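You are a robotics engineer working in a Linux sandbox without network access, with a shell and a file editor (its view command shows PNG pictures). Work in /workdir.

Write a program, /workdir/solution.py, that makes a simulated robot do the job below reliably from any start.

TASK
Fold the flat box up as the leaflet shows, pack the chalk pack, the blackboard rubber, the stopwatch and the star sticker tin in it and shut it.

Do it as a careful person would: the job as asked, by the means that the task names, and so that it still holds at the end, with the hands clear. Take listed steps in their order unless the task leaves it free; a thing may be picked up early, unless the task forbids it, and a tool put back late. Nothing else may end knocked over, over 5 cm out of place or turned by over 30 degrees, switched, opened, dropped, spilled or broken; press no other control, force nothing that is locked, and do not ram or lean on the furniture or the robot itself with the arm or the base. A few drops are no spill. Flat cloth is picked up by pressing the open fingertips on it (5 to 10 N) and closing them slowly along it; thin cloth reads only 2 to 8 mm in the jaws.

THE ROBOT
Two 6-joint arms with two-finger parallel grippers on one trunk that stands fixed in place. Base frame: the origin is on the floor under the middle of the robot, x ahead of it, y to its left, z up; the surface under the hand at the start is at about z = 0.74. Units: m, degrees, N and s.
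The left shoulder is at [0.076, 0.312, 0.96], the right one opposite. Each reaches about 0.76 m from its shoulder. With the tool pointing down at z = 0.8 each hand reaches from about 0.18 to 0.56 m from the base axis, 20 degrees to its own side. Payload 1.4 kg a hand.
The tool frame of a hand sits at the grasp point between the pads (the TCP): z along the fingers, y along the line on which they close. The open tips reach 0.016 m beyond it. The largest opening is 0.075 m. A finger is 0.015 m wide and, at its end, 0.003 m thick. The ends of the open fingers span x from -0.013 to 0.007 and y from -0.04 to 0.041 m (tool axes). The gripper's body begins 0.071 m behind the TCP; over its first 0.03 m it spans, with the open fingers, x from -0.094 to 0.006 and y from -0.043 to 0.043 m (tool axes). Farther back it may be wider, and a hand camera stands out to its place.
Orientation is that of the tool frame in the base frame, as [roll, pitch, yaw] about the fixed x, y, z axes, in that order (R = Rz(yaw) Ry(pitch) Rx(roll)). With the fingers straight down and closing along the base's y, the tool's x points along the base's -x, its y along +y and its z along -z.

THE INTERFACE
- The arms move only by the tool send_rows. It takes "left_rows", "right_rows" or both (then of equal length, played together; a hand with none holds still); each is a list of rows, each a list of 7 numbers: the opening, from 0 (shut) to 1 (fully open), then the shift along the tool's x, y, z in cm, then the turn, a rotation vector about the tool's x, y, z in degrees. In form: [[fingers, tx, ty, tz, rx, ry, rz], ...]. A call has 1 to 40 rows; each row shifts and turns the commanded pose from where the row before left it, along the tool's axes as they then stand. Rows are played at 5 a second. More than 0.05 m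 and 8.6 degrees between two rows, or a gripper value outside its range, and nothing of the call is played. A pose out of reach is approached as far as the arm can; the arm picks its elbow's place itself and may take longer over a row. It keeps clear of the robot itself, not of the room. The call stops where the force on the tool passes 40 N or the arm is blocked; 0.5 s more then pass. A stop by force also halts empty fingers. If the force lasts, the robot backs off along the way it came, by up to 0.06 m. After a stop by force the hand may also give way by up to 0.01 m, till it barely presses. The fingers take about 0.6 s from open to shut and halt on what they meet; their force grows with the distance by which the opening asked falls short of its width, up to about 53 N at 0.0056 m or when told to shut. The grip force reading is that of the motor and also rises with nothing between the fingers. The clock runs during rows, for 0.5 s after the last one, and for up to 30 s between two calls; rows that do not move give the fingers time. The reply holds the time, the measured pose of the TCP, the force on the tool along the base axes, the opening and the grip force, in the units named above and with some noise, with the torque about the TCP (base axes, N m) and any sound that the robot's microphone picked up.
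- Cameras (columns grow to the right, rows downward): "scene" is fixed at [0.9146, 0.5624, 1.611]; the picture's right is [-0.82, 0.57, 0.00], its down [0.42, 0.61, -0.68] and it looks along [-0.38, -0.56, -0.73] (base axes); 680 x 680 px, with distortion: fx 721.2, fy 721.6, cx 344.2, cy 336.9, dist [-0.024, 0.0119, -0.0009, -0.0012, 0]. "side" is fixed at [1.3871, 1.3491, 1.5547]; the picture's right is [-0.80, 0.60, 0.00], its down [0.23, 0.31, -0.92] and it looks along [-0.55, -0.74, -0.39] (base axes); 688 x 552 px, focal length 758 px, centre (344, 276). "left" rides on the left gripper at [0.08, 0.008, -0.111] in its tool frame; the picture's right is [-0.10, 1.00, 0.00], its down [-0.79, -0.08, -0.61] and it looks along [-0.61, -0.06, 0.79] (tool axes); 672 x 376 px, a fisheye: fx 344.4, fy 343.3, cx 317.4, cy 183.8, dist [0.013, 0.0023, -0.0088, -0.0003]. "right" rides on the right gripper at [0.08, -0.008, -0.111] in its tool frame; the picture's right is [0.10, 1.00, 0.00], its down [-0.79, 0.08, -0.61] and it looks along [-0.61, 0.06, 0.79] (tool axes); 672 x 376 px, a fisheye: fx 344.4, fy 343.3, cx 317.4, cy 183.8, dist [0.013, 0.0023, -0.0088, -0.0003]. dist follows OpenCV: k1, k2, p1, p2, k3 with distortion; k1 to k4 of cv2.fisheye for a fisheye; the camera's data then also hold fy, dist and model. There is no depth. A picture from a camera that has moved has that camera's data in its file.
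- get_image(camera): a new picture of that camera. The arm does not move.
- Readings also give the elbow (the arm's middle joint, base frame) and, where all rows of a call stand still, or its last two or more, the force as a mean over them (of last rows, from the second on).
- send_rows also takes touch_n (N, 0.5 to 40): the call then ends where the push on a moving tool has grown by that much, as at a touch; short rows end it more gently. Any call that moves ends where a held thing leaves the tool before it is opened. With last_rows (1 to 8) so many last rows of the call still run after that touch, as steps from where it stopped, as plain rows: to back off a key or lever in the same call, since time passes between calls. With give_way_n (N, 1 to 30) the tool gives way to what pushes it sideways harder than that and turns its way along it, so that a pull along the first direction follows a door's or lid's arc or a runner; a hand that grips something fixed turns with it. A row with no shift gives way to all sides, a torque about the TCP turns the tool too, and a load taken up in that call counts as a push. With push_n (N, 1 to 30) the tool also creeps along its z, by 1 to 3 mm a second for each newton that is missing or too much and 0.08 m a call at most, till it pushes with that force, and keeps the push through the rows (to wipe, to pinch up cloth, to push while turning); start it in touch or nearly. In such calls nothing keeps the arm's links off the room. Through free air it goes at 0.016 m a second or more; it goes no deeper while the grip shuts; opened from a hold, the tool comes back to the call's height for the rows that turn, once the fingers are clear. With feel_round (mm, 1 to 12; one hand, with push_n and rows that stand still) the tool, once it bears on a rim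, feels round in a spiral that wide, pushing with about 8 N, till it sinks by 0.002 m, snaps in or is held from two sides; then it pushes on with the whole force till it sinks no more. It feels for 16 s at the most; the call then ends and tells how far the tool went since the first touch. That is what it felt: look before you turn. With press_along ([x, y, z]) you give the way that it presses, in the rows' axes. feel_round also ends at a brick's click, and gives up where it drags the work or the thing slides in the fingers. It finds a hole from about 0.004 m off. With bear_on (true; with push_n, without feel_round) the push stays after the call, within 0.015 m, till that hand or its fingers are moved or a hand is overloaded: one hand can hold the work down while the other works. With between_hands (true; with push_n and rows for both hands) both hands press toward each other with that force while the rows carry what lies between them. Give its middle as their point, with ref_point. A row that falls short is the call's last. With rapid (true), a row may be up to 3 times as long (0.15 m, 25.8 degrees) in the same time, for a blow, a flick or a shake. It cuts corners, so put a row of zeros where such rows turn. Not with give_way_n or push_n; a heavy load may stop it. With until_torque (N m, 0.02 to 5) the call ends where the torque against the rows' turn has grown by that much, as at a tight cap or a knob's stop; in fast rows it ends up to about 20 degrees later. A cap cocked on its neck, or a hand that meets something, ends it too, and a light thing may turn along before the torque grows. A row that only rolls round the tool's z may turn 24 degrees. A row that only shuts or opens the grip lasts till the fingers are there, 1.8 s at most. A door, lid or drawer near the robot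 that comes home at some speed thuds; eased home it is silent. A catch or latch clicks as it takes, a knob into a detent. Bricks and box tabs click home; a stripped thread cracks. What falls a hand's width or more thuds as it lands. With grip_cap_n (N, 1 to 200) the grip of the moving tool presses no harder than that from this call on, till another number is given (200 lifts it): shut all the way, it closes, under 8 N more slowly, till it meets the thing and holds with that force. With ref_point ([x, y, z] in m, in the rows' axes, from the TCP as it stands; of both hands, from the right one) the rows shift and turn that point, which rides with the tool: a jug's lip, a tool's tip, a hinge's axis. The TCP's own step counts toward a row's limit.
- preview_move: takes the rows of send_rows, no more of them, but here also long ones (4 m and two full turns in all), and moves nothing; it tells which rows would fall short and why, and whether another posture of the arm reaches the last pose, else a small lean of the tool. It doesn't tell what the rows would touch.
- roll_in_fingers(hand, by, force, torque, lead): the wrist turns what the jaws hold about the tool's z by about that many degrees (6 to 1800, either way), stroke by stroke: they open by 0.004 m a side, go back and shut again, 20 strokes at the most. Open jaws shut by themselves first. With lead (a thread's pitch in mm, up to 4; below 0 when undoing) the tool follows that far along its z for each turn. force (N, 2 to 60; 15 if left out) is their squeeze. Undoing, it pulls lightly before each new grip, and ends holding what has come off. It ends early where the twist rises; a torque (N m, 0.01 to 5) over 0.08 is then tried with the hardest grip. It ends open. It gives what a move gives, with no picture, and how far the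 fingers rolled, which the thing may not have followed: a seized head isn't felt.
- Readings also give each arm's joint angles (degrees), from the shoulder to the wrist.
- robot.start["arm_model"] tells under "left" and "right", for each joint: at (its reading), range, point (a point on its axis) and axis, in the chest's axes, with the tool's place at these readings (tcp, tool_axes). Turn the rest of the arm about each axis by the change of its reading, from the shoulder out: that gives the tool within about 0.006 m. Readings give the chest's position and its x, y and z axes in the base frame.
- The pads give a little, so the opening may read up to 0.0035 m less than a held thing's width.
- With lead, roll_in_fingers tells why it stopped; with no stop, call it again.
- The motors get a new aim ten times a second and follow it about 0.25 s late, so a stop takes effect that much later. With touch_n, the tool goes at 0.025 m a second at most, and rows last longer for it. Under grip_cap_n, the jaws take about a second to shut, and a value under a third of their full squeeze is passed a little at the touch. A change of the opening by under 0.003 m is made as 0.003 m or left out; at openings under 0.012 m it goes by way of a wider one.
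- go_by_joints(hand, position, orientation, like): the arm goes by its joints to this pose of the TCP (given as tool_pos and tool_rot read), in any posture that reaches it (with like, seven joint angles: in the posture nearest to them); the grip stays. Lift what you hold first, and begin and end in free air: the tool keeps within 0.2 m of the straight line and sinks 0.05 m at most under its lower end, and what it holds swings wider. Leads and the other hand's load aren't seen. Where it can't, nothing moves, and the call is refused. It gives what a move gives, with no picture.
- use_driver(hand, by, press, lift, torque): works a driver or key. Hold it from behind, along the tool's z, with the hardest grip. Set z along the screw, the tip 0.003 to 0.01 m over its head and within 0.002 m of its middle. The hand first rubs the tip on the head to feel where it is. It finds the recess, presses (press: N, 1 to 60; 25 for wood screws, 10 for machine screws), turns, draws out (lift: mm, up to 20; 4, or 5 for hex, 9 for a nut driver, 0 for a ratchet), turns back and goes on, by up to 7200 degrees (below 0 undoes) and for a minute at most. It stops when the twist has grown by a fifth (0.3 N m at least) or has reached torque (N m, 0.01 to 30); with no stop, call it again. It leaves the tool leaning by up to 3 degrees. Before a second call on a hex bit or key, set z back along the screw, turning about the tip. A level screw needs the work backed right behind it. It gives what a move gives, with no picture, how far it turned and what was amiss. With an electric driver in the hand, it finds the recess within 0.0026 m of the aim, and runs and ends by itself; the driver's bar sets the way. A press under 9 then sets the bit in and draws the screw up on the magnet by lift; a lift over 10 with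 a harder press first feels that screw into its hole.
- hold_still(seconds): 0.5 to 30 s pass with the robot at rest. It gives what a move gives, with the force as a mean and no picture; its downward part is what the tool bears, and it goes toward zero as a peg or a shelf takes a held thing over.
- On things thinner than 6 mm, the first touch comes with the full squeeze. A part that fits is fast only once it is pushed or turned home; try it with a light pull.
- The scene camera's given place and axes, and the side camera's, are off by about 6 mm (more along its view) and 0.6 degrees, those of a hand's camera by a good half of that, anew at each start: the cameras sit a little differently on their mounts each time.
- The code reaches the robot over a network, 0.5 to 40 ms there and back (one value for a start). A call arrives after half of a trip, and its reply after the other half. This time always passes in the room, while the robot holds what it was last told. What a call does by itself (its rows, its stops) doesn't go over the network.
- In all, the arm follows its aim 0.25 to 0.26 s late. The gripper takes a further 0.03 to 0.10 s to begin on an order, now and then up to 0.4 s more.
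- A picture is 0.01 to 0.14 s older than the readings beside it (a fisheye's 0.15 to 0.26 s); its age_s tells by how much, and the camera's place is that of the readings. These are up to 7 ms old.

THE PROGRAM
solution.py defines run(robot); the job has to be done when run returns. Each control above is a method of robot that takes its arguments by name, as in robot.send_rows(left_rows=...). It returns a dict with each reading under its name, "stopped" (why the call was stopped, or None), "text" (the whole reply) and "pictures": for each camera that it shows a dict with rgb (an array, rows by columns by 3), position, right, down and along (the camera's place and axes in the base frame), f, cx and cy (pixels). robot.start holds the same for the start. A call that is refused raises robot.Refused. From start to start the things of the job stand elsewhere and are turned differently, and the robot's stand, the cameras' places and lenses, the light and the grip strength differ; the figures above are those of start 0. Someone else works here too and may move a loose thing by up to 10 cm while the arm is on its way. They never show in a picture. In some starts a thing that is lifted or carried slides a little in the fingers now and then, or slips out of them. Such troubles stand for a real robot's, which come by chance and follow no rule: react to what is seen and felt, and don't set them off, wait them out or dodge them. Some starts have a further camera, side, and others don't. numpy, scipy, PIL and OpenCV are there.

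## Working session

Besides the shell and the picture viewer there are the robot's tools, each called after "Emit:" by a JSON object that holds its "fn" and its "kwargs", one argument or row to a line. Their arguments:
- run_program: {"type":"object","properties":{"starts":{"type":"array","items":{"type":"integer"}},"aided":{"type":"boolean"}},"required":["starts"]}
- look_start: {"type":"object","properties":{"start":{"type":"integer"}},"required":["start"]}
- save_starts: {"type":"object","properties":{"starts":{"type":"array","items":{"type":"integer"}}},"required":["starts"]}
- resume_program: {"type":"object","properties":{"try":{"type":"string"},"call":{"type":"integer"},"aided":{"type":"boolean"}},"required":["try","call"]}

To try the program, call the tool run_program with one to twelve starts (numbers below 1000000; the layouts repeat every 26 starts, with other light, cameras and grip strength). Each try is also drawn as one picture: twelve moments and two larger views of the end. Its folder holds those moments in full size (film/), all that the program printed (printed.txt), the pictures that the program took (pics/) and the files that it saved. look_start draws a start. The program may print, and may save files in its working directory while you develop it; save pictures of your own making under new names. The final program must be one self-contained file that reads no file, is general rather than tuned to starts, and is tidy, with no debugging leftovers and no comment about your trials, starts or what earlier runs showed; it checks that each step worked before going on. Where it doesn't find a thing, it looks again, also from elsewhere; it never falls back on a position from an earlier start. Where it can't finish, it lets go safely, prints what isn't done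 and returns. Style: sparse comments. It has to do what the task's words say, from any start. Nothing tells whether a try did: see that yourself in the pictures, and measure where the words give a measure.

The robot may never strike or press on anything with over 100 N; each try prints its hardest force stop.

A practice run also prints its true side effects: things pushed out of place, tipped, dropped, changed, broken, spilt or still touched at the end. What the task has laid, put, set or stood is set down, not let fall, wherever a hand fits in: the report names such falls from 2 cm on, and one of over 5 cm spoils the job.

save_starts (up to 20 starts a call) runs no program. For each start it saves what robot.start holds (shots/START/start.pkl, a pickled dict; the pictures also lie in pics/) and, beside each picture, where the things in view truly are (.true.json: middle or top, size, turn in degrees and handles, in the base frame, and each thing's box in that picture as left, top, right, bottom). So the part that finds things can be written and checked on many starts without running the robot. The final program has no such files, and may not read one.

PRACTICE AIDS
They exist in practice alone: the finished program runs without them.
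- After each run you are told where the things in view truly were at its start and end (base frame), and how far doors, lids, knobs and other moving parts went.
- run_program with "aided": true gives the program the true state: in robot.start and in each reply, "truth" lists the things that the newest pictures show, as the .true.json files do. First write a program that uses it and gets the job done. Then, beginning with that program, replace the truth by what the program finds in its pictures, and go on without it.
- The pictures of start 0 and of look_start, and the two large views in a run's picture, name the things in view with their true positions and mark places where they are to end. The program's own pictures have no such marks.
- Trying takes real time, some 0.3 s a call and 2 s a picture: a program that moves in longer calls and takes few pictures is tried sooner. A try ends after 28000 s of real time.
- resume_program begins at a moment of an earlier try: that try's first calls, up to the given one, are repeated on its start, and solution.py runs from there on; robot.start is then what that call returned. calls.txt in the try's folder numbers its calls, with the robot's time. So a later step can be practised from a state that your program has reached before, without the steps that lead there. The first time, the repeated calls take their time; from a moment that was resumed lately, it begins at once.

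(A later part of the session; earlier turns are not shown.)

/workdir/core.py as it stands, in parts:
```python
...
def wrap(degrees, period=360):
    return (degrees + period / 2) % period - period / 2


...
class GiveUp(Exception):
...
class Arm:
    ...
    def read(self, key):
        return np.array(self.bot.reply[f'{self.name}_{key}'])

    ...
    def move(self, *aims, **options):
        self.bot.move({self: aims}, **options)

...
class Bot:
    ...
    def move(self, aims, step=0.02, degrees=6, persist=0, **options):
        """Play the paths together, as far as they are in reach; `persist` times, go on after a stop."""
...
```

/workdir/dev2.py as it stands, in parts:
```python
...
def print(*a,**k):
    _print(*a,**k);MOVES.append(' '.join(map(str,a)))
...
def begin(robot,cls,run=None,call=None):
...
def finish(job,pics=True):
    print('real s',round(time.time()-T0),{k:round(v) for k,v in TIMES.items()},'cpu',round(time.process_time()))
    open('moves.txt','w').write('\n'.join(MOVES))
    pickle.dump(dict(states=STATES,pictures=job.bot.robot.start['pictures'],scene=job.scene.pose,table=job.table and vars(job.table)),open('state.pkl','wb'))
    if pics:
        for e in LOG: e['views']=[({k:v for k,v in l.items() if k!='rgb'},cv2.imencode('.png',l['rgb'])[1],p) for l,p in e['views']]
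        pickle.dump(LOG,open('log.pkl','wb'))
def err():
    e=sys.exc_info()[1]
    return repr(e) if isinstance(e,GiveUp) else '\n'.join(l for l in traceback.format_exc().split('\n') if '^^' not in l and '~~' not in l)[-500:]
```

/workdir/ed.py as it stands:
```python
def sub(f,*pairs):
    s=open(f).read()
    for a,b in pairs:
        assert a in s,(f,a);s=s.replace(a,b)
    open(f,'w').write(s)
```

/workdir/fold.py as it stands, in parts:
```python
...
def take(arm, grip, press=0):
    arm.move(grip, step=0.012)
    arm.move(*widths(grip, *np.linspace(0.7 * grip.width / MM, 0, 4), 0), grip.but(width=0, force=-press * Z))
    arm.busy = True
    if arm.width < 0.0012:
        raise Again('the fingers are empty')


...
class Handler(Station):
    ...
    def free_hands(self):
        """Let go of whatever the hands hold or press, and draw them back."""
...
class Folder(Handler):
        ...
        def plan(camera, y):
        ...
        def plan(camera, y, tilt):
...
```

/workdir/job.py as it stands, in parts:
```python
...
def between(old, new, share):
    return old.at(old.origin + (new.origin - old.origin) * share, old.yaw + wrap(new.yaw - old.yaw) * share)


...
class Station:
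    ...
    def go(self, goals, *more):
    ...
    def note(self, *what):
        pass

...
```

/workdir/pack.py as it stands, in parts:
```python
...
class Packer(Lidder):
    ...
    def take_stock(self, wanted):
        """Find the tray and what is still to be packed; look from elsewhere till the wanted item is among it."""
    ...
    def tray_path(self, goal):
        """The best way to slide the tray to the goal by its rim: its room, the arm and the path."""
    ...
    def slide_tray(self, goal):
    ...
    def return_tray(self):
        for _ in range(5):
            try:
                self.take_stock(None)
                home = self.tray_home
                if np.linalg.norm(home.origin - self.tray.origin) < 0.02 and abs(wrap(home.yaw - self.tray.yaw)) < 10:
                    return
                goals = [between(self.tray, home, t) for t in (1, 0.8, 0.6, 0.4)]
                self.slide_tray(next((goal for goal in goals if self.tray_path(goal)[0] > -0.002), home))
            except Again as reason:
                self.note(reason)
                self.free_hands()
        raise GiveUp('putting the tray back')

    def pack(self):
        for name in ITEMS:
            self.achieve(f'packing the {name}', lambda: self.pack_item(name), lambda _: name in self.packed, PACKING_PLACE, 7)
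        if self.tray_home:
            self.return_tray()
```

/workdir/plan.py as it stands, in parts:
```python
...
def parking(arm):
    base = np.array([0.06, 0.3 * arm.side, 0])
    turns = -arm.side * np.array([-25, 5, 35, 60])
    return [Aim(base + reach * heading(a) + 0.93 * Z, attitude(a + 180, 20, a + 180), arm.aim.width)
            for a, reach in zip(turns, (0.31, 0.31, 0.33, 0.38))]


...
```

```bash
cd /workdir && cat > main.py <<'E'


# ---------------------------------------------------------------- the job


def do_job(job):
    stages = {'finding the flat box': job.survey, 'folding its walls': job.walls, 'folding its lid': job.lid_flaps,
              'packing it': job.pack, 'shutting it': job.close}
    for i, stage in enumerate(stages.values()):
        try:
            stage()
        except (GiveUp, Again, job.bot.robot.Refused) as reason:
            print(f'Stuck at: {reason}. Not done: {", ".join(list(stages)[i:])}.')
            break
    else:
        print('The box is folded, packed and shut.')
    job.withdraw()


def run(robot):
    do_job(Packer(robot))
E
python - <<'E'
from ed import sub
sub('pack.py',("""        if self.tray_home:
            self.return_tray()
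""","""        self.return_tray()

    def withdraw(self):
        with suppress(GiveUp, Again):
            self.free_hands()
            self.return_tray()
        with suppress(Again):
            self.go({arm: parking(arm)[0] for arm in self.arms})
"""),("""        for _ in range(5):
            try:
                self.take_stock(None)
                home = self.tray_home
                if np.linalg.norm(home.origin - self.tray.origin) < 0.02 and abs(wrap(home.yaw - self.tray.yaw)) < 10:
                    return
                goals = [between(self.tray, home, t) for t in (1, 0.8, 0.6, 0.4)]
                self.slide_tray(next((goal for goal in goals if self.tray_path(goal)[0] > -0.002), home))
            except Again as reason:
                self.note(reason)
                self.free_hands()
        raise GiveUp('putting the tray back')
""","""        for _ in range(5 * bool(self.tray_home)):
            try:
                self.take_stock(None)
                home = self.tray_home
                if np.linalg.norm(home.origin - self.tray.origin) < 0.02 and abs(wrap(home.yaw - self.tray.yaw)) < 10:
                    self.tray_home = None
                    break
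                goals = [between(self.tray, home, t) for t in (1, 0.8, 0.6, 0.4)]
                self.slide_tray(next((goal for goal in goals if self.tray_path(goal)[0] > -0.002), home))
            except Again as reason:
                self.note(reason)
                self.free_hands()
"""))
sub('fold.py',("""    arm.move(grip, step=0.012)
    arm.move(*widths""","""    arm.move(grip, step=0.012, grip_cap_n=200)
    arm.move(*widths"""))
E
cat > mk.sh <<'E'
#!/bin/bash
cd /workdir; cat core.py plan.py sight.py job.py fold.py lid.py pack.py main.py dev2.py $1.py > solution.py
E
cat > x4.py <<'E'
def run(robot):
    job=begin(robot,Packer)
    try: do_job(job)
    except Exception: print(err())
    finally: finish(job)
E
./mk.sh x4; python -c "import ast;ast.parse(open('solution.py').read())"; cat sight.py
```

```text
# ---------------------------------------------------------------- seeing the box

HALF_OUTLINES = {
    'side': [(150.8, -83), (150.8, 83)],
    'front ear': [(149.5, -84), (149, -125), (139, -142), (104.5, -142), (104.5, -86)],
    'back ear': [(104.5, 86), (104.5, 138.5), (140, 138.5), (149, 122), (149.5, 84)],
    'wing': [(99, 142), (117.5, 154), (137.8, 186), (137.8, 274), (99, 289)],
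    'front': [(102, -88), (102, -135)],
    'inner': [(98.5, -143), (96.5, -190.5), (75, -190.5), (39, -193), (0, -190.5)],
    'back': [(102, 88), (102, 135)],
    'tuck': [(92, 300), (82, 338.5), (0, 338.5)],
}
NAMES = list(PANELS)
EXTENTS = np.array([PANELS[name][3] for name in NAMES], float)


def _edges():
    """Short pieces of the blank's cut edges and creases: panel, the panel hinged there, middle, way along, way out."""
    lines = [('base', 'base', (s * 41, -79.5), (s * 72, -79.5)) for s in (-1, 1)]
    for name, (parent, out, distance, (x0, x1, y0, y1)) in PANELS.items():
        if parent:
            ends = [(out[0] * distance, y) for y in (y0, y1)] if out[0] else [(x, out[1] * distance) for x in (x0, x1)]
            lines.append((parent, name, *ends))
    for part, half in HALF_OUTLINES.items():
        for s, side in ((-1, 'left'), (1, 'right')):
            name = part if part in PANELS else f'{side} {part}'
            lines += [(name, None, (s * a[0], a[1]), (s * b[0], b[1])) for a, b in zip(half, half[1:])]
    pieces = []
    for name, hinged, a, b in lines:
        a, b = np.array([*a, MID]), np.array([*b, MID])
        n = max(1, round(np.linalg.norm(b - a) / 14))
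        out = np.cross(unit(b - a), Z)
        out *= np.sign(out[:2] @ (a[:2] - EXTENTS[NAMES.index(name)].reshape(2, 2).mean(1))) * (hinged is None)
        pieces += [(NAMES.index(name), NAMES.index(hinged or name), a + (b - a) * (i + 0.5) / n, unit(b - a), out)
                   for i in range(n)]
    beside_slots = [piece[2][1] == -86.5 and 32 < abs(piece[2][0]) < 80 for piece in pieces]
    return (np.array(column)[~np.array(beside_slots)] for column in zip(*pieces))


OWNER, HINGED, SPOTS, TANGENTS, OUTWARD = _edges()
IS_CUT = OUTWARD.any(1)
PITCH = 0.5  # mm between the samples of a profile across an edge


def panel_frames(box):
    return tuple(np.array(part) for part in zip(*(box.frame(name) for name in NAMES)))


def family(name):
    return [name] + [kin for child in NAMES if PANELS[child][0] == name for kin in family(child)]


def belongs(names):
    return np.isin(OWNER, [NAMES.index(name) for name in names])


def sample(image, uv):
    flat = np.clip(uv, -9, 9999).reshape(-1, uv.shape[-2], 2).astype(np.float32)
    values = cv2.remap(image, flat, None, cv2.INTER_LINEAR, borderValue=(np.nan,) * 3)
    return values.reshape(uv.shape[:-1] + image.shape[2:])


def credit(strength):
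    """How much an edge response of about 1 or more speaks for an edge there; nothing where the view is blocked."""
    return np.nan_to_num(strength / (1 + np.abs(strength)) - 0.4)


class View:
    def __init__(self, picture):
        self.lens = picture
        self.pose = camera_pose(picture)
        self.rgb = picture['rgb'].astype(np.float32)
        self.soft = cv2.GaussianBlur(self.rgb, (0, 0), 1.5)
        self.warm = self.soft[..., 0] > 1.15 * self.soft[..., 2] + 5
        size, self.play = (11, 0.5) if picture.get('model') == 'fisheye' else (5, 0.06)
        foreign = cv2.morphologyEx((~self.warm).astype(np.uint8), cv2.MORPH_OPEN, np.ones((size, size)))
        self.tone = np.log(self.rgb + 10)
        self.tone[cv2.dilate(foreign, np.ones((5, 5))) > 0] = np.nan

    def turned(self, w):
        view = copy.copy(self)
        view.pose = self.pose[0], spin(w) @ self.pose[1]
        return view

    def project(self, points, pose=None):
        position, axes = pose or self.pose
        x, y, z = np.moveaxis((points - position) @ axes, -1, 0)
        k = [*self.lens.get('dist', ()), 0, 0, 0, 0, 0]
        if self.lens.get('model') == 'fisheye':
            r = np.hypot(x, y) + 1e-12
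            a = np.minimum(np.arctan2(r, z), 1.5)
            gain = a * np.polyval([k[3], k[2], k[1], k[0], 1], a * a) / r
            u, v = x * gain, y * gain
        else:
            x, y = np.clip(np.array([x, y]) / np.maximum(z, 1e-3), -1.2, 1.2)
            r = x * x + y * y
            gain = np.polyval([k[4], k[1], k[0], 1], r)
            u = x * gain + 2 * k[2] * x * y + k[3] * (r + 2 * x * x)
            v = y * gain + k[2] * (r + 2 * y * y) + 2 * k[3] * x * y
        return np.stack([self.lens['cx'] + self.lens['f'] * u, self.lens['cy'] + self.lens.get('fy', self.lens['f']) * v], -1)

    def shows(self, points):
        uv = self.project(points)
        return ((uv > 4) & (uv < np.array(self.rgb.shape[1::-1]) - 5)).all(-1)


class Edges:
    """The pieces of edge that a view should show of a box, with what the picture holds across each of them."""

    def __init__(self, view, box, chosen=True, in_picture=True):
        self.view = view
        R, t = panel_frames(box)
        eye = np.einsum('nij,ni->nj', R, view.pose[0] - t) / MM
        sight = unit(eye[OWNER] - SPOTS)
        spots = SPOTS + Z * (MID * np.sign(sight[:, 2]) * ((sight * OUTWARD).sum(1) < 0.15))[:, None]
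        points = np.einsum('nij,nj->ni', R[OWNER], spots * MM) + t[OWNER]
        near = np.einsum('kij,nki->nkj', R, points[:, None] - t) / MM
        share = (MID - near[..., 2]) / (eye[:, 2] - near[..., 2] + 1e-9)
        hit = (near + share[..., None] * (eye - near))[..., :2]
        hidden = ((hit > EXTENTS[:, ::2] + 1) & (hit < EXTENTS[:, 1::2] - 1)).all(-1) & (share > 0.008)
        slant = np.linalg.norm(np.cross(sight, TANGENTS), axis=1)
        self.index = np.flatnonzero(chosen & ~hidden.any(1) & (slant > 0.35) & (view.shows(points) | (not in_picture)))
        self.spots, self.points, self.owner = spots[self.index], points[self.index], OWNER[self.index]
        self.tangents = np.einsum('nij,nj->ni', R[self.owner], TANGENTS[self.index])
        bend = np.einsum('ni,ni->n', R[OWNER, :, 2], R[HINGED, :, 2])
        self.is_line = (~IS_CUT & (bend > 0.85))[self.index]
        self.is_face = ((sight * OUTWARD).sum(1) > 0.35)[self.index]
        self.uv = view.project(self.points)
        self.along = view.project(self.points + self.tangents * MM) - self.uv
        self.normal = unit(self.along[:, ::-1] * [1, -1])
        across = unit(np.cross(self.tangents, self.points - view.pose[0]))
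        self.scale = np.abs(((view.project(self.points + across * MM) - self.uv) * self.normal).sum(1))

    def strength(self, reach):
        """Edge response up to `reach` mm to either side: a dark band for an open crease, else flutes or a change of colour."""
        n = round(reach / PITCH)
        if not len(self.index):
            return np.zeros((0, 2 * n + 1))
        across = np.arange(-n - 18, n + 19)[:, None, None] * PITCH * (self.normal * self.scale[:, None])[:, None, None]
        uv = self.uv[:, None, None] + across + np.linspace(-6, 6, 7)[:, None] * self.along[:, None, None]
        strips = sample(self.view.tone, np.swapaxes(uv, 1, 2))
        profile, ripple = strips.mean(1), strips.mean(3).std(1)

        def blur(values, mm, order=0):
            return ndimage.gaussian_filter1d(values, mm / PITCH, 1, order, truncate=2.3)

        band = (blur(profile, 4) - blur(profile, 2)).mean(2) / 0.008
        change = blur(np.sqrt((blur(profile, 1.1, 1) ** 2).mean(2)), 1.2) / 0.007
        flutes = np.maximum(blur(ripple, 1.3) - blur(ripple, 4), 0) / 0.006
        change = np.where(self.is_face[:, None], 0.8 * blur(change, 1) + flutes, change)
        return np.where(self.is_line[:, None], band, change)[:, 18:-18]

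    def shares(self):
        """Pieces that fall on one another in the picture share what it shows there."""
        apart = self.uv[:, None] - self.uv
        across = np.abs((apart * self.normal).sum(-1)) < 3 * self.scale
        along = np.abs((apart * self.along).sum(-1)) < 7 * (self.along ** 2).sum(1)
        return 1 / (across & along & (np.abs(self.normal @ self.normal.T) > 0.95)).sum(0).clip(1)

    def match(self, reach):
        strength = self.strength(reach)
        self.seen = np.isfinite(strength).mean(1) > 0.6
        strength = np.nan_to_num(strength)
        rows, n = np.arange(len(strength)), strength.shape[1] // 2
        best = (strength * (1 - 0.4 * np.linspace(-1, 1, 2 * n + 1) ** 2))[:, 1:-1].argmax(1) + 1
        a, b, c = (strength[rows, best + i] for i in (-1, 0, 1))
        self.offset = (best - n + np.clip(0.5 * (a - c) / np.minimum(a - 2 * b + c, -1e-6), -2, 2)) * PITCH
        self.found = self.seen & (b > 0.7) & (np.abs(self.offset) < reach - PITCH)
        self.weight = self.found * self.shares() * np.minimum(b / 2, 1) / np.hypot(0.8, 0.4 / self.scale)
        return self

    def shifts(self, points=None, pose=None):
        uv = self.view.project(self.points if points is None else points, pose)
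        return ((uv - self.uv) * self.normal).sum(1) / self.scale

    def misses(self, points=None, pose=None):
        return (self.shifts(points, pose) - self.offset) * self.weight

    def carried(self, frames):
        R, t = frames
        return np.einsum('nij,nj->ni', R[self.owner], self.spots * MM) + t[self.owner]


def table_grid(corner, shape, cell, height=TABLE):
    i, j = np.mgrid[:shape[0], :shape[1]]
    return np.stack([corner[0] + i * cell, corner[1] + j * cell, np.full(shape, height)], -1)


def search(view, box, radius, yaws, cell=0.002):
    """Slide and turn the box's low edges over the picture as it lies on the table; gives the best place."""
    n, border = round(radius / cell), round(0.42 / cell)
    corner = box.origin[:2] - (n + border) * cell
    image = sample(view.tone, view.project(table_grid(corner, (2 * (n + border) + 1,) * 2, cell, TABLE + 0.003)))
    blocked = cv2.dilate(np.isnan(image[..., 0]).astype(np.uint8), np.ones((7, 7))) > 0
    image = np.nan_to_num(image)
    i, j = np.mgrid[-6:7, -6:7] * cell / MM
    maps = {}
    for k in range(18):
        c, s = heading(10 * k)[:2]
        across, window = j * c - i * s, np.exp(-0.5 * ((i * c + j * s) / 5) ** 2)
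        narrow, wide, fine = (w / w.sum() for w in (window * np.exp(-0.5 * (across / mm) ** 2) for mm in (2.3, 4.6, 1.6)))
        band = cv2.filter2D(image.mean(2), -1, wide - narrow) / 0.008
        change = np.sqrt((cv2.filter2D(image, -1, fine * across / 1.6 ** 2) ** 2).mean(2)) / 0.012
        for is_line, strength in ((True, band), (False, change)):
            maps[k, is_line] = cv2.blur(np.where(blocked, 0, credit(strength) + 0.2 * is_line), (2, 2)).astype(np.float32)
    best = -np.inf, box
    eye = view.pose[0]
    for yaw in yaws:
        turned = box.at(box.origin, box.yaw + yaw)
        edges = Edges(view, turned, in_picture=False)
        ends = np.array([edges.points, edges.points + edges.tangents * MM])
        ends = eye + (ends - eye) * ((eye[2] - TABLE - 0.003) / (eye[2] - ends[..., 2:]))
        bins = np.rint(np.degrees(np.arctan2(*(ends[1] - ends[0]).T[1::-1])) / 10).astype(int) % 18
        cells = np.rint((ends[0, :, :2] - box.origin[:2]) / cell).astype(int)
        low = (edges.points[:, 2] < TABLE + 0.06) & (np.abs(cells) < border).all(1)
        total = np.zeros((2 * n + 1,) * 2, np.float32)
        for (a, b), k, is_line in zip(cells[low] + border, bins[low], edges.is_line[low]):
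            total += maps[k, is_line][a:a + 2 * n + 1, b:b + 2 * n + 1]
        if total.max() > best[0]:
            shift = (np.array(np.unravel_index(total.argmax(), total.shape)) - n) * cell
            best = total.max(), box.at(box.origin + [*shift, 0], turned.yaw)
    return best


def soften(misses, scale):
    return np.sign(misses) * scale * np.sqrt(np.log1p((misses / scale) ** 2))


def shifted(box, d):
    """The box moved by mm along the table and turned by degrees."""
    return box.at(box.origin + [d[0] * MM, d[1] * MM, 0], box.yaw + d[2])


def best_shift(views, box, chosen, reach=60):
    grid = np.mgrid[-30:31:2, -30:31:2, -9:9.1:1].reshape(3, -1).T
    total = -((grid / [12, 12, 4]) ** 2).sum(1)
    for view in views:
        edges = Edges(view, box, chosen)
        credits = ndimage.maximum_filter1d(credit(edges.strength(reach)), 3, 1)
        credits[:, [0, -1]] = 0
        slopes = np.array([edges.shifts(edges.carried(panel_frames(shifted(box, d)))) for d in np.eye(3)])
        for row, slope in zip(credits, slopes.T):
            total += row.take(np.rint((grid @ slope + reach) / PITCH).astype(int), mode='clip')
    return shifted(box, grid[total.argmax()])


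def best_angle(views, box, name, doubt, chosen):
    """The fold's likeliest angle, and by how much rival angles leave it in doubt."""
    def score(angle):
        edges = [Edges(view, box.folded({name: angle}), chosen) for view in views]
        credits = sum(credit(e.strength(1)).max(1, initial=-1) @ e.shares() for e in edges)
        return credits - 0.4 * ((angle - box.angles[name]) / doubt) ** 2

    angles = box.angles[name] + np.arange(-2 * doubt, 2 * doubt + 1, 1.5 if name in ('back', 'lid') else 2.5)
    angles = angles[(angles > (-65 if 'ear' in name else -6)) & (angles < (100 if name == 'inner' else 125))]
    scores = np.array([score(angle) for angle in angles])
    best = angles[scores.argmax()]
    return box.folded({name: best}), np.sqrt(np.average((angles - best) ** 2, weights=np.exp(1.5 * (scores - scores.max()))))


def refine(views, box, doubts, chosen):
    """Fit the box's place and folds to the nearest edges, with a little play in each camera's aim."""
    prior = np.r_[20, 20, 6, list(doubts.values()), np.repeat([view.play for view in views], 3)]
    first = 3 + len(doubts)

    def model(d):
        return shifted(box, d).folded({name: box.angles[name] + change for name, change in zip(doubts, d[3:])})

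    def aimed(d):
        return [view.turned(np.radians(w)) for view, w in zip(views, d[first:].reshape(-1, 3))]

    def misses(d):
        frames = panel_frames(model(d))
        return np.concatenate([soften(e.misses(e.carried(frames), view.pose), reach / 3) / 2
                               for e, view in zip(edges, aimed(d))] + [d / prior])

    d = np.zeros(len(prior))
    for reach in (7, 4, 3):
        edges = [Edges(view, model(d), chosen).match(reach) for view in aimed(d)]
        fit = least_squares(misses, d, xtol=1e-3, ftol=1e-3, max_nfev=8)
        d = fit.x
    spread = np.sqrt(np.diag(np.linalg.inv(fit.jac.T @ fit.jac)))
    share = sum(e.found.sum() for e in edges) / (20 + sum(e.seen.sum() for e in edges))
    return aimed(d), model(d), share, {'place': spread[:2].max(), **dict(zip(doubts, spread[3:]))}


def track(views, box, doubts):
    """Fit the box to the views; `doubts` has the degrees by which folds may be off.

    Gives the box, the share of its edges that were found, and how far off each fold may still be.
    """
    def settled(names):
        return ~belongs([kin for name in names for kin in family(name)])

    unsure, rivals = [name for name in NAMES if name in doubts], {}
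    box = best_shift(views, box, settled(unsure))
    aimed, box = refine(views, box, {}, settled(unsure))[:2]
    for i, name in enumerate(unsure):
        box, rivals[name] = best_angle(aimed, box, name, doubts[name], settled(unsure[i + 1:]))
    _, box, share, spread = refine(views, box, {name: doubts.get(name, 2) for name in NAMES if box.angles[name] and name != 'top'}, True)
    return box, share, {**spread, **{name: max(spread.get(name, 0), rivals[name]) for name in unsure}}


# ---------------------------------------------------------------- calibration

SCENE_DOUBT = np.array([0.008] * 3 + [0.011] * 3)
HAND_DOUBT = np.array([0.015] * 3 + [0.07] * 3)
ARM_DOUBT = np.array([0.03] * 6 + [0.004] * 3 + [0.006] * 3 + [1e-4, 0.001, 0.002, 0.01, 0.03, 0.01])
FINGERTIPS = np.array([[7, -38.5, 11.5], [7, 38.5, 11.5]]) * MM


def resect(view, box, doubt, reaches):
    """Move the camera till the flat blank's edges fit; gives the number found and the pose's covariance."""
    position, axes = view.pose
    d = np.zeros(6)

    def pose(d):
        return position + d[:3], spin(d[3:]) @ axes

    for reach in reaches:
        edges = Edges(view, box).match(reach)
        fit = least_squares(lambda d: np.r_[soften(edges.misses(pose=pose(d)), reach / 3) / 2, d / doubt], d,
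                            x_scale=0.01, max_nfev=12)
        d = fit.x
        view.pose = pose(d)
    return edges, np.linalg.inv(fit.jac.T @ fit.jac)


class Fix:
    """Where a picture puts its camera relative to the flat blank."""

    def __init__(self, view, box):
        self.view, self.given = view, view.pose
        box = search(view, box, 0.05, np.arange(-9, 10, 1.5))[1]
        edges, covariance = resect(view, box, HAND_DOUBT, (12, 9, 6, 4, 3))
        self.good = edges.found.sum() > max(30, 0.5 * edges.seen.sum())
        self.position, self.axes = box.R.T @ (view.pose[0] - box.origin), box.R.T @ view.pose[1]
        self.covariance = covariance

    def errors(self, box, pose, doubt):
        turned = unspin(pose[1] @ (box.R @ self.axes).T)
        root = np.linalg.cholesky(self.covariance + np.diag(doubt ** 2))
        return np.linalg.solve(root, np.r_[pose[0] - box.origin - box.R @ self.position, turned])


def find_fingertips(views, guesses):
    """The open fingers stay put in a hand camera's pictures while the bright table changes behind them."""
    image = cv2.GaussianBlur(np.percentile([view.rgb[..., 0] for view in views], 70, 0), (0, 0), 0.7)
    found = []
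    for corner in guesses.astype(int) - [30, 32]:
        patch = cv2.resize(image[corner[1]:corner[1] + 70, corner[0]:corner[0] + 60], None, fx=4, fy=4)
        labels = ndimage.label(patch < (np.median(patch[:32]) + np.percentile(patch[-40:], 10)) / 2)[0]
        rows, columns = np.nonzero(labels == np.bincount(labels[-4:].ravel(), minlength=2)[1:].argmax() + 1)
        if not len(rows) or rows.min() < 32:
            return None
        found.append(corner + [columns[rows < rows.min() + 8].mean() / 4 - 0.375, rows.min() / 4 - 0.5])
    return np.array(found)


def calibrate(box, scene, fixes):
    """Find the arms' errors and the blank's true place together; `fixes` has each arm's joint angles and fix per picture."""
    tips = {}
    for arm, own in fixes.items():
        views = [fix.view for _, fix in own]
        tips[arm] = find_fingertips(views, views[0].project(FINGERTIPS, arm.mounted(np.zeros(18))))

    def misses(x):
        place = shifted(box, x[:3])
        out = [scene.errors(place, scene.given, SCENE_DOUBT)]
        for (arm, own), errors in zip(fixes.items(), x[3:].reshape(2, 18) * ARM_DOUBT):
            poses = zip(*arm.camera(np.array([q for q, _ in own]), errors))
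            out += [soften(fix.errors(place, pose, np.array([0.001] * 3 + [0.004] * 3)), 2)
                    for (_, fix), pose in zip(own, poses) if fix.good]
            if tips[arm] is not None:
                out.append(soften((own[0][1].view.project(FINGERTIPS, arm.mounted(errors)) - tips[arm]).ravel() / 0.7, 3))
        return np.concatenate(out + [x[3:]])

    fit = least_squares(misses, np.zeros(39), ftol=1e-4, max_nfev=40)
    for arm, errors in zip(fixes, fit.x[3:].reshape(2, 18) * ARM_DOUBT):
        arm.errors = errors
    return shifted(box, fit.x[:3])


# ---------------------------------------------------------------- the table and what stands on it


def is_blue(rgb):
    return (rgb[..., 2] > 1.45 * rgb[..., 0]) & (rgb[..., 2] > rgb[..., 1]) & (rgb[..., 2] > 35)


class Table:
    """The top as the pictures show it. What lies beyond its far part, the leaflet above all, counts as tall."""

    CELL, CORNER = 0.005, np.array([0, -0.9])

    def __init__(self, views, box, tray):
        grid = table_grid(self.CORNER, (220, 360), self.CELL)
        votes = np.zeros(grid.shape[:2])
        for view in views:
            red = view.soft[..., 0]
            wood = red > 1.35 * view.soft[..., 2]
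            top = wood & (red > 0.62 * np.percentile(red * wood, 90)) | is_blue(view.soft)
            vote = (2.0 * top - (~top & (view.soft.max(2) > 90))).astype(np.float32)
            votes += np.nan_to_num(sample(vote, view.project(grid))) * (unit(view.pose[0] - grid)[..., 2] > 0.4)
        blank = (np.abs(box.local(grid)[..., :2] - [0, 73]) < [160, 275]).all(-1)
        labels = ndimage.label(ndimage.binary_opening((votes > 0) | blank | (tray.distance(grid) < 0.015), iterations=3))[0]
        top = ndimage.binary_fill_holes(labels == np.bincount(labels.ravel(), minlength=2)[1:].argmax() + 1)
        bare = ndimage.binary_opening(top & ~blank, iterations=2) | (np.linalg.norm(grid - box.origin, axis=-1) < 0.08)
        hull = cv2.convexHull(np.argwhere(bare)[:, ::-1].astype(np.int32))
        hull = cv2.fillConvexPoly(np.zeros(top.shape, np.uint8), hull, 1)
        self.inset = (ndimage.distance_transform_edt(hull) - ndimage.distance_transform_edt(1 - hull)) * self.CELL
        far = (np.hypot(grid[..., 0], grid[..., 1]) > 0.62) & (grid[..., 0] > 0.5 + 0.2 * grid[..., 1])
        self.clearance = ndimage.distance_transform_edt(top | ~far) * self.CELL

    def _read(self, chart, points):
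        cells = (points[..., :2] - self.CORNER).reshape(-1, 2).T / self.CELL
        return ndimage.map_coordinates(chart, cells, order=1, mode='nearest').reshape(points.shape[:-1])

    def support(self, points):
        return self._read(self.inset, points)

    def distance(self, points):
        clearance = self._read(self.clearance, points)
        return clearance + 0.25 * (points[..., 2] - TABLE) * np.minimum(clearance / 0.02, 1)


class Thing:
    """An upright block or disc, known by its colour. `origin` is the middle of its underside."""

    def __init__(self, size, colour, is_round=False, colour_from=0):
        self.size, self.colour, self.is_round, self.colour_from = np.array(size, float), colour, is_round, colour_from
        self.origin, self.yaw = TABLE * Z, 0

    def at(self, origin, yaw):
        thing = copy.copy(self)
        thing.origin, thing.yaw = np.array(origin, float), yaw
        return thing

    def point(self, p):
        return self.origin + np.asarray(p, float) @ turn(Z, self.yaw).T * MM

    def outline(self, bottom=0):
        ring = np.array([heading(a)[:2] for a in range(0, 360, 15)])
        if not self.is_round:
            ring /= np.abs(ring).max(1, keepdims=True)
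        return self.point([(*(self.size[:2] / 2 * spot), z) for spot in ring for z in (bottom, self.size[2])])

    def distance(self, points):
        p = np.abs((points - self.origin) @ turn(Z, self.yaw) / MM - Z * self.size[2] / 2)
        if self.is_round:
            p = np.stack([np.hypot(p[..., 0], p[..., 1]), 0 * p[..., 0], p[..., 2]], -1)
        return np.linalg.norm(np.maximum(p - self.size / 2, 0), axis=-1) * MM

    def fitted(self, views, radius, yaws, cell):
        """Where its silhouette best covers its colour, and how well: up to 1, for each view that shows it whole."""
        n, half = round(radius / cell), round((np.hypot(*self.size[:2]) / 2 + 40) * MM / cell)
        height = self.origin[2] + self.size[2] * MM
        grid = table_grid(self.origin[:2] - (n + half) * cell, (2 * (n + half) + 1,) * 2, cell, height)
        charts = [np.nan_to_num(sample(self.colour(view).astype(np.float32), view.project(grid))) for view in views]
        best = -np.inf, self
        for yaw in yaws:
            points, total = self.at(self.origin, self.yaw + yaw).outline(self.colour_from), 0
            for view, chart in zip(views, charts):
                eye = view.pose[0]
                shadow = eye + (points - eye) * ((eye[2] - height) / (eye[2] - points[:, 2:]))
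                hull = cv2.convexHull(np.rint(16 * ((shadow - self.origin)[:, 1::-1] / cell + half)).astype(np.int32))
                shape = cv2.fillConvexPoly(np.zeros((2 * half + 1,) * 2, np.float32), hull, 1, shift=4)
                rim = shape - cv2.GaussianBlur(shape, (0, 0), 0.008 / cell)
                total = total + cv2.matchTemplate(chart, rim / np.abs(rim).sum(), cv2.TM_CCORR)
            if total.max() > best[0]:
                shift = (np.array(np.unravel_index(total.argmax(), total.shape)) - n) * cell
                best = total.max(), self.at(self.origin + [*shift, 0], self.yaw + yaw)
        return best

    def found(self, views, radius, turns=90):
        """The thing at its place within `radius` of here, and how sure that is."""
        thing = self.fitted(views, radius, [0] if self.is_round else range(-turns, turns, 5), 0.004)[1]
        score, thing = thing.fitted(views, 0.012, [0] if self.is_round else np.arange(-4, 4.1, 1), 0.001)
        return thing, score


TRAY = Thing((240, 210, 12), lambda view: 1.0 * is_blue(view.soft) - view.warm)
```

```bash
cd /workdir && python - <<'E'
from ed import sub
sub('main.py',("""    job.withdraw()
""","""    job.withdraw()
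    if job.tray_home:
        print('Not done: putting the tray back.')
"""))
E
./mk.sh x4
```

```text
(no output)
```

Emit:
{"fn": "run_program", "kwargs": {
  "starts": [14,6,0,1,10,20,24],
  "aided": true
}}

```text
start 14: the program ran to its end; ended at 1395 s after 1009 calls; force stops 0; side effects: none; picture: runs/074_start14/film.png
truly, at the start (base frame, m): flat box middle [0.364, -0.112, 0.741], turned -132.0 degrees; chalk pack middle [0.488, 0.113, 0.754], turned 51.0 degrees; flat box inside top [0.366, -0.113, 0.743], turned -132.0 degrees; blackboard rubber middle [0.558, 0.051, 0.754], turned 44.0 degrees; stopwatch middle [0.563, 0.197, 0.753], turned 58.0 degrees; star sticker tin middle [0.633, 0.132, 0.753], turned 33.0 degrees; flat box front wall middle [0.282, -0.038, 0.741], turned to -0.0 degrees (shut 90.0, open 0.0); flat box right side middle [0.28, -0.206, 0.741], turned to 0.0 degrees (shut 90.0, open 0.0); flat box wall top middle [0.261, -0.019, 0.741], turned to -0.0 degrees (shut 90.0, open 0.0); flat box left front ear middle [0.365, 0.057, 0.741], turned to -0.0 degrees (shut 90.0, open 0.0); flat box right front ear middle [0.196, -0.131, 0.741], turned to -0.0 degrees (shut 90.0, open 0.0); flat box inner wall middle [0.241, -0.001, 0.741], turned to -0.0 degrees (shut 90.0, open 0.0); flat box back wall middle [0.447, -0.187, 0.741], turned to -0.0 degrees (shut 90.0, open 0.0); flat box left side middle [0.449, -0.018, 0.741], turned to 0.0 degrees (shut 90.0, open 0.0); flat box right back ear middle [0.362, -0.28, 0.741], turned to 0.0 degrees (shut 90.0, open 0.0); desk things tray middle [0.558, 0.119, 0.746], turned 48.0 degrees
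truly, at the end (base frame, m): flat box middle [0.358, -0.116, 0.741], turned -88.0 degrees; chalk pack middle [0.332, -0.075, 0.753], turned -89.0 degrees; flat box inside top [0.36, -0.116, 0.743], turned -88.0 degrees; blackboard rubber middle [0.393, -0.093, 0.753], turned 92.0 degrees; stopwatch middle [0.333, -0.164, 0.752], turned -7.0 degrees; star sticker tin middle [0.396, -0.171, 0.752], turned -4.0 degrees; flat box right lid wing middle [0.361, -0.213, 0.778], turned to 88.0 degrees (shut 90.0, open 0.0); flat box right side middle [0.361, -0.217, 0.766], turned to 90.3 degrees (shut 90.0, open 0.0); flat box right front ear middle [0.277, -0.19, 0.766], turned to 89.6 degrees (shut 90.0, open 0.0); flat box right back ear middle [0.444, -0.187, 0.766], turned to 90.1 degrees (shut 90.0, open 0.0); flat box lid middle [0.363, -0.116, 0.797], turned to 85.1 degrees (shut 90.0, open 0.0); flat box wall top middle [0.275, -0.118, 0.791], turned to 83.5 degrees (shut 90.0, open 0.0); flat box lid flap middle [0.267, -0.118, 0.79], turned to 45.7 degrees (shut 90.0, open 0.0); flat box inner wall middle [0.279, -0.118, 0.767], turned to 95.6 degrees (shut 90.0, open 0.0); flat box front wall middle [0.272, -0.118, 0.766], turned to 89.5 degrees (shut 90.0, open 0.0); flat box back wall middle [0.445, -0.113, 0.766], turned to 90.5 degrees (shut 90.0, open 0.0)
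truly, parts that move: flat box front wall turns from 90 (shut) to 0 (open) degrees: -0 at the start, -1.8 to 90.7 on the way, 89.5 at the end; flat box right side turns from 90 (shut) to 0 (open) degrees: 0 at the start, 0 to 150 on the way, 90.3 at the end; flat box wall top turns from 90 (shut) to 0 (open) degrees: -0 at the start, -0.1 to 98.6 on the way, 83.5 at the end; flat box left front ear turns from 90 (shut) to 0 (open) degrees: -0 at the start, -76.3 to 138.7 on the way, 89.6 at the end; flat box right front ear turns from 90 (shut) to 0 (open) degrees: -0 at the start, -42.1 to 140 on the way, 89.6 at the end; flat box inner wall turns from 90 (shut) to 0 (open) degrees: -0 at the start, -0 to 99.4 on the way, 95.6 at the end; flat box back wall turns from 90 (shut) to 0 (open) degrees: -0 at the start, -2.2 to 90.5 on the way, 90.5 at the end; flat box left side turns from 90 (shut) to 0 (open) degrees: 0 at the start, 0 to 160.1 on the way, 90.3 at the end
eft side at (384,-133,225)
  look v2 s0.85 #186 t263 d(-2,3)-0 RF=-15/-21
  look v3 s0.83 #220 t326 d(-1,4)-0 Ls=95/96 LF=-43/-44 RF=-15/-21 LB=-44/-44
folding in the right front ear at (378,-160,225)
  look v3 s0.84 #247 t356 d(-2,4)-0 RF=55/55
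  look v3 s0.83 #275 t423 d(-3,4)-0 RF=85/83
folding in the left front ear at (377,-161,225)
  look v3 s0.81 #304 t461 d(-3,4)-0 LF=53/55
  look v3 s0.81 #332 t524 d(-2,4)-0 LF=81/82
folding in the right back ear at (379,-164,225)
  look v3 s0.79 #362 t590 d(-1,4)-0 RB=91/90
folding in the left back ear at (379,-164,225)
  look v2 s0.78 #379 t617 d(-2,3)-0
  look v3 s0.79 #407 t679 d(-4,3)-0 LB=91/91
starting the front wall at (339,-129,207)
  look v2 s0.82 #424 t700 d(-1,3)-0
  look v3 s0.82 #454 t738 d(-1,4)+0 F=22/21
locking the front wall at (377,-157,224)
  look v3 s0.78 #516 t797 d(-2,4)-0 F=90/90
folding up the back wall at (378,-161,224)
  look v3 s0.81 #546 t837 d(-1,3)-1 B=44/0? lid=5/8
folding in the right wing at (379,-159,223)
  look v3 s0.85 #565 t855 d(1,3)-0
  look v3 s0.88 #593 t908 d(2,4)-0 B=45/41? lid=1/5 Rw=75/76
folding in the tuck at (369,-116,231)
  look v3 s0.79 #623 t962 d(0,4)+0 B=39/42? lid=5/8 tk=68/68
folding in the left wing at (369,-116,232)
  look v3 s0.81 #646 t992 d(5,3)+0
  look v3 s0.81 #681 t1060 d(4,3)-0 B=36/35 lid=7/8 Lw=74/70?
packing the star sticker tin at (351,-119,272)
    star sticker tin 15 28
  look v3 s0.83 #717 t1092 d(3,3)+0
packing the stopwatch at (351,-120,272)
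    stopwatch 13 19
  look v3 s0.81 #753 t1124 d(3,3)+0
packing the blackboard rubber at (351,-120,272)
    tray 52 -71 63 -5
  look v2 s0.81 #786 t1149 d(4,2)-0 Lw=73/70
    blackboard rubber 13 28
    stopped in row 9 (right hand): the held thing left the tool; the commanded pose is now the measured one
  look v2 s0.80 #814 t1176 d(4,3)+0
    blackboard rubber 17 19
  look v2 s0.80 #856 t1216 d(3,3)+0
packing the chalk pack at (351,-120,272)
    chalk pack 11 0
  look v3 s0.81 #892 t1251 d(3,3)+0
    tray 71 58 -67 4
creasing the lid at (351,-120,272)
  look v3 s0.80 #949 t1330 d(4,1)-0 B=49/35? lid=17/20
shutting the lid at (355,-120,272)
    nearly shut 760
    left hand : row 6 (row 6:  meet the other arm [('(63,62,50,67,91,-26)', 44, -16)] ['(63,62,50,67,91,-26)', '(2,42,92,62,76,51)']
  look v3 s0.77 #999 t1377 d(4,-1)+1 B=95/90? lid=80/85 tk=83/46 Lw=66/88 Rw=76/88
The box is folded, packed and shut.
real s 1849 {'preview_move': 110, 'send_rows': 954, 'get_image': 149, 'hold_still': 521} cpu 106

start 6: the program ran to its end; ended at 984 s after 660 calls; force stops 0; side effects: none; picture: runs/074_start6/film.png
truly, at the start (base frame, m): flat box middle [0.339, -0.198, 0.741], turned -73.0 degrees; chalk pack middle [0.557, 0.215, 0.754], turned -90.0 degrees; flat box inside top [0.341, -0.198, 0.743], turned -73.0 degrees; blackboard rubber middle [0.464, 0.218, 0.754], turned -97.0 degrees; stopwatch middle [0.551, 0.102, 0.753], turned -83.0 degrees; star sticker tin middle [0.456, 0.109, 0.753], turned -108.0 degrees; flat box left side middle [0.302, -0.078, 0.741], turned to 0.0 degrees (shut 90.0, open 0.0); flat box left back ear middle [0.408, -0.045, 0.741], turned to 0.0 degrees (shut 90.0, open 0.0); flat box left front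 ear middle [0.194, -0.111, 0.741], turned to 0.0 degrees (shut 90.0, open 0.0); flat box back wall middle [0.445, -0.165, 0.741], turned to 0.0 degrees (shut 90.0, open 0.0); flat box front wall middle [0.233, -0.231, 0.741], turned to 0.0 degrees (shut 90.0, open 0.0); flat box wall top middle [0.206, -0.24, 0.741], turned to -0.0 degrees (shut 90.0, open 0.0); flat box inner wall middle [0.18, -0.248, 0.741], turned to -0.0 degrees (shut 90.0, open 0.0); flat box right side middle [0.376, -0.319, 0.741], turned to 0.0 degrees (shut 90.0, open 0.0); flat box left lid wing middle [0.515, -0.022, 0.741], turned to 0.0 degrees (shut 90.0, open 0.0); flat box lid middle [0.547, -0.134, 0.741], turned to 0.0 degrees (shut 90.0, open 0.0)
truly, at the end (base frame, m): flat box middle [0.369, 0.026, 0.754], turned 132.0 degrees; chalk pack middle [0.557, 0.215, 0.754], turned -90.0 degrees; flat box inside top [0.367, 0.024, 0.755], turned 132.0 degrees; blackboard rubber middle [0.464, 0.218, 0.754], turned -97.0 degrees; stopwatch middle [0.551, 0.102, 0.753], turned -83.0 degrees; star sticker tin middle [0.456, 0.109, 0.753], turned -108.0 degrees; flat box left lid wing middle [0.282, -0.208, 0.748], turned to 1.2 degrees (shut 90.0, open 0.0); flat box right front ear middle [0.383, 0.135, 0.776], turned to 88.5 degrees (shut 90.0, open 0.0); flat box right side middle [0.301, 0.101, 0.774], turned to 91.7 degrees (shut 90.0, open 0.0); flat box lid flap middle [0.132, -0.187, 0.739], turned to 0.4 degrees (shut 90.0, open 0.0); flat box left back ear middle [0.355, -0.084, 0.779], turned to 91.1 degrees (shut 90.0, open 0.0); desk things tray middle [0.506, 0.166, 0.746], turned -93.0 degrees; flat box wall top middle [0.453, 0.103, 0.798], turned to 54.3 degrees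 (shut 90.0, open 0.0); flat box lid middle [0.207, -0.119, 0.744], turned to 1.5 degrees (shut 90.0, open 0.0); flat box inner wall middle [0.434, 0.087, 0.805], turned to 64.3 degrees (shut 90.0, open 0.0); flat box front wall middle [0.444, 0.094, 0.775], turned to 51.9 degrees (shut 90.0, open 0.0)
truly, parts that move: flat box left side turns from 90 (shut) to 0 (open) degrees: 0 at the start, 0 to 160.5 on the way, 90.1 at the end; flat box left back ear turns from 90 (shut) to 0 (open) degrees: 0 at the start, -77.7 to 153.8 on the way, 91.1 at the end; flat box left front ear turns from 90 (shut) to 0 (open) degrees: 0 at the start, -77.7 to 139.3 on the way, 87.4 at the end; flat box back wall turns from 90 (shut) to 0 (open) degrees: 0 at the start, -3.1 to 15.2 on the way, -3.1 at the end; flat box front wall turns from 90 (shut) to 0 (open) degrees: 0 at the start, -0.6 to 90.5 on the way, 51.9 at the end; flat box wall top turns from 90 (shut) to 0 (open) degrees: -0 at the start, -0.2 to 98.4 on the way, 54.3 at the end; flat box inner wall turns from 90 (shut) to 0 (open) degrees: -0 at the start, -0 to 109.9 on the way, 64.3 at the end; flat box right side turns from 90 (shut) to 0 (open) degrees: 0 at the start, 0 to 156.8 on the way, 91.7 at the end
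survey (341,-204,286) #84 t109 d(-6,-1)+1
lifting the blank at (341,-204,286)
  look v3 s0.84 #107 t137 d(-6,-2)+1
  look v3 s0.83 #132 t161 d(-6,-3)+1
  look v3 s0.85 #155 t183 d(-5,-5)+1
  look v3 s0.83 #178 t201 d(-3,-6)+1
  look v3 s0.77 #201 t223 d(-2,-7)+1
  look v3 s0.83 #229 t262 d(-4,-6)+1 Ls=21/22 Rs=47/46
folding up the right side at (389,-149,232)
  look v3 s0.83 #263 t324 d(-3,-7)+1 Rs=94/94 RF=-35/-36 RB=-36/-36
folding up the left side at (391,-149,232)
  look v3 s0.84 #297 t387 d(-3,-7)+1 Ls=96/96 LF=-32/-44 LB=-45/-44
folding in the right front ear at (390,-149,232)
  look v3 s0.82 #332 t460 d(-3,-7)+1 RF=83/83
folding in the left front ear at (391,-150,231)
  look v2 s0.82 #349 t480 d(-1,-7)+1 LF=-33/-44
  look v3 s0.81 #376 t513 d(-2,-7)+1 LF=54/55
  look v3 s0.81 #387 t526 d(-2,-5)+1
  look v3 s0.82 #413 t574 d(-2,-6)+1 LF=82/82
folding in the right back ear at (381,-176,219)
  look v3 s0.79 #443 t641 d(-2,-7)+1 RB=91/90
folding in the left back ear at (382,-176,219)
  look v2 s0.87 #460 t672 d(0,-7)+1
  look v2 s0.83 #477 t690 d(0,-6)+1
  look v3 s0.81 #512 t766 d(0,-6)+1 LB=92/91
starting the front wall at (350,-131,212)
  look v2 s0.81 #529 t787 d(-3,-6)+1
  look v3 s0.76 #564 t832 d(-2,-6)+2 F=21/21?
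locking the front wall at (380,-157,225)
    right hand : row 12, 13, 14, 15, 16, 17, 18, 19, 20, 21, 22, 23, 24, 25, 26, 27, 28, 29, 30, 31, 32, 33, 34, 35, 36, 37 (row 12: joint 6 at its end (1 is at the shoulder) [('(17,13,122,42,77,-122)', -9, 35)] ['(46,55,74,53,92,94)', '(16,14,121,42,76,-117)']
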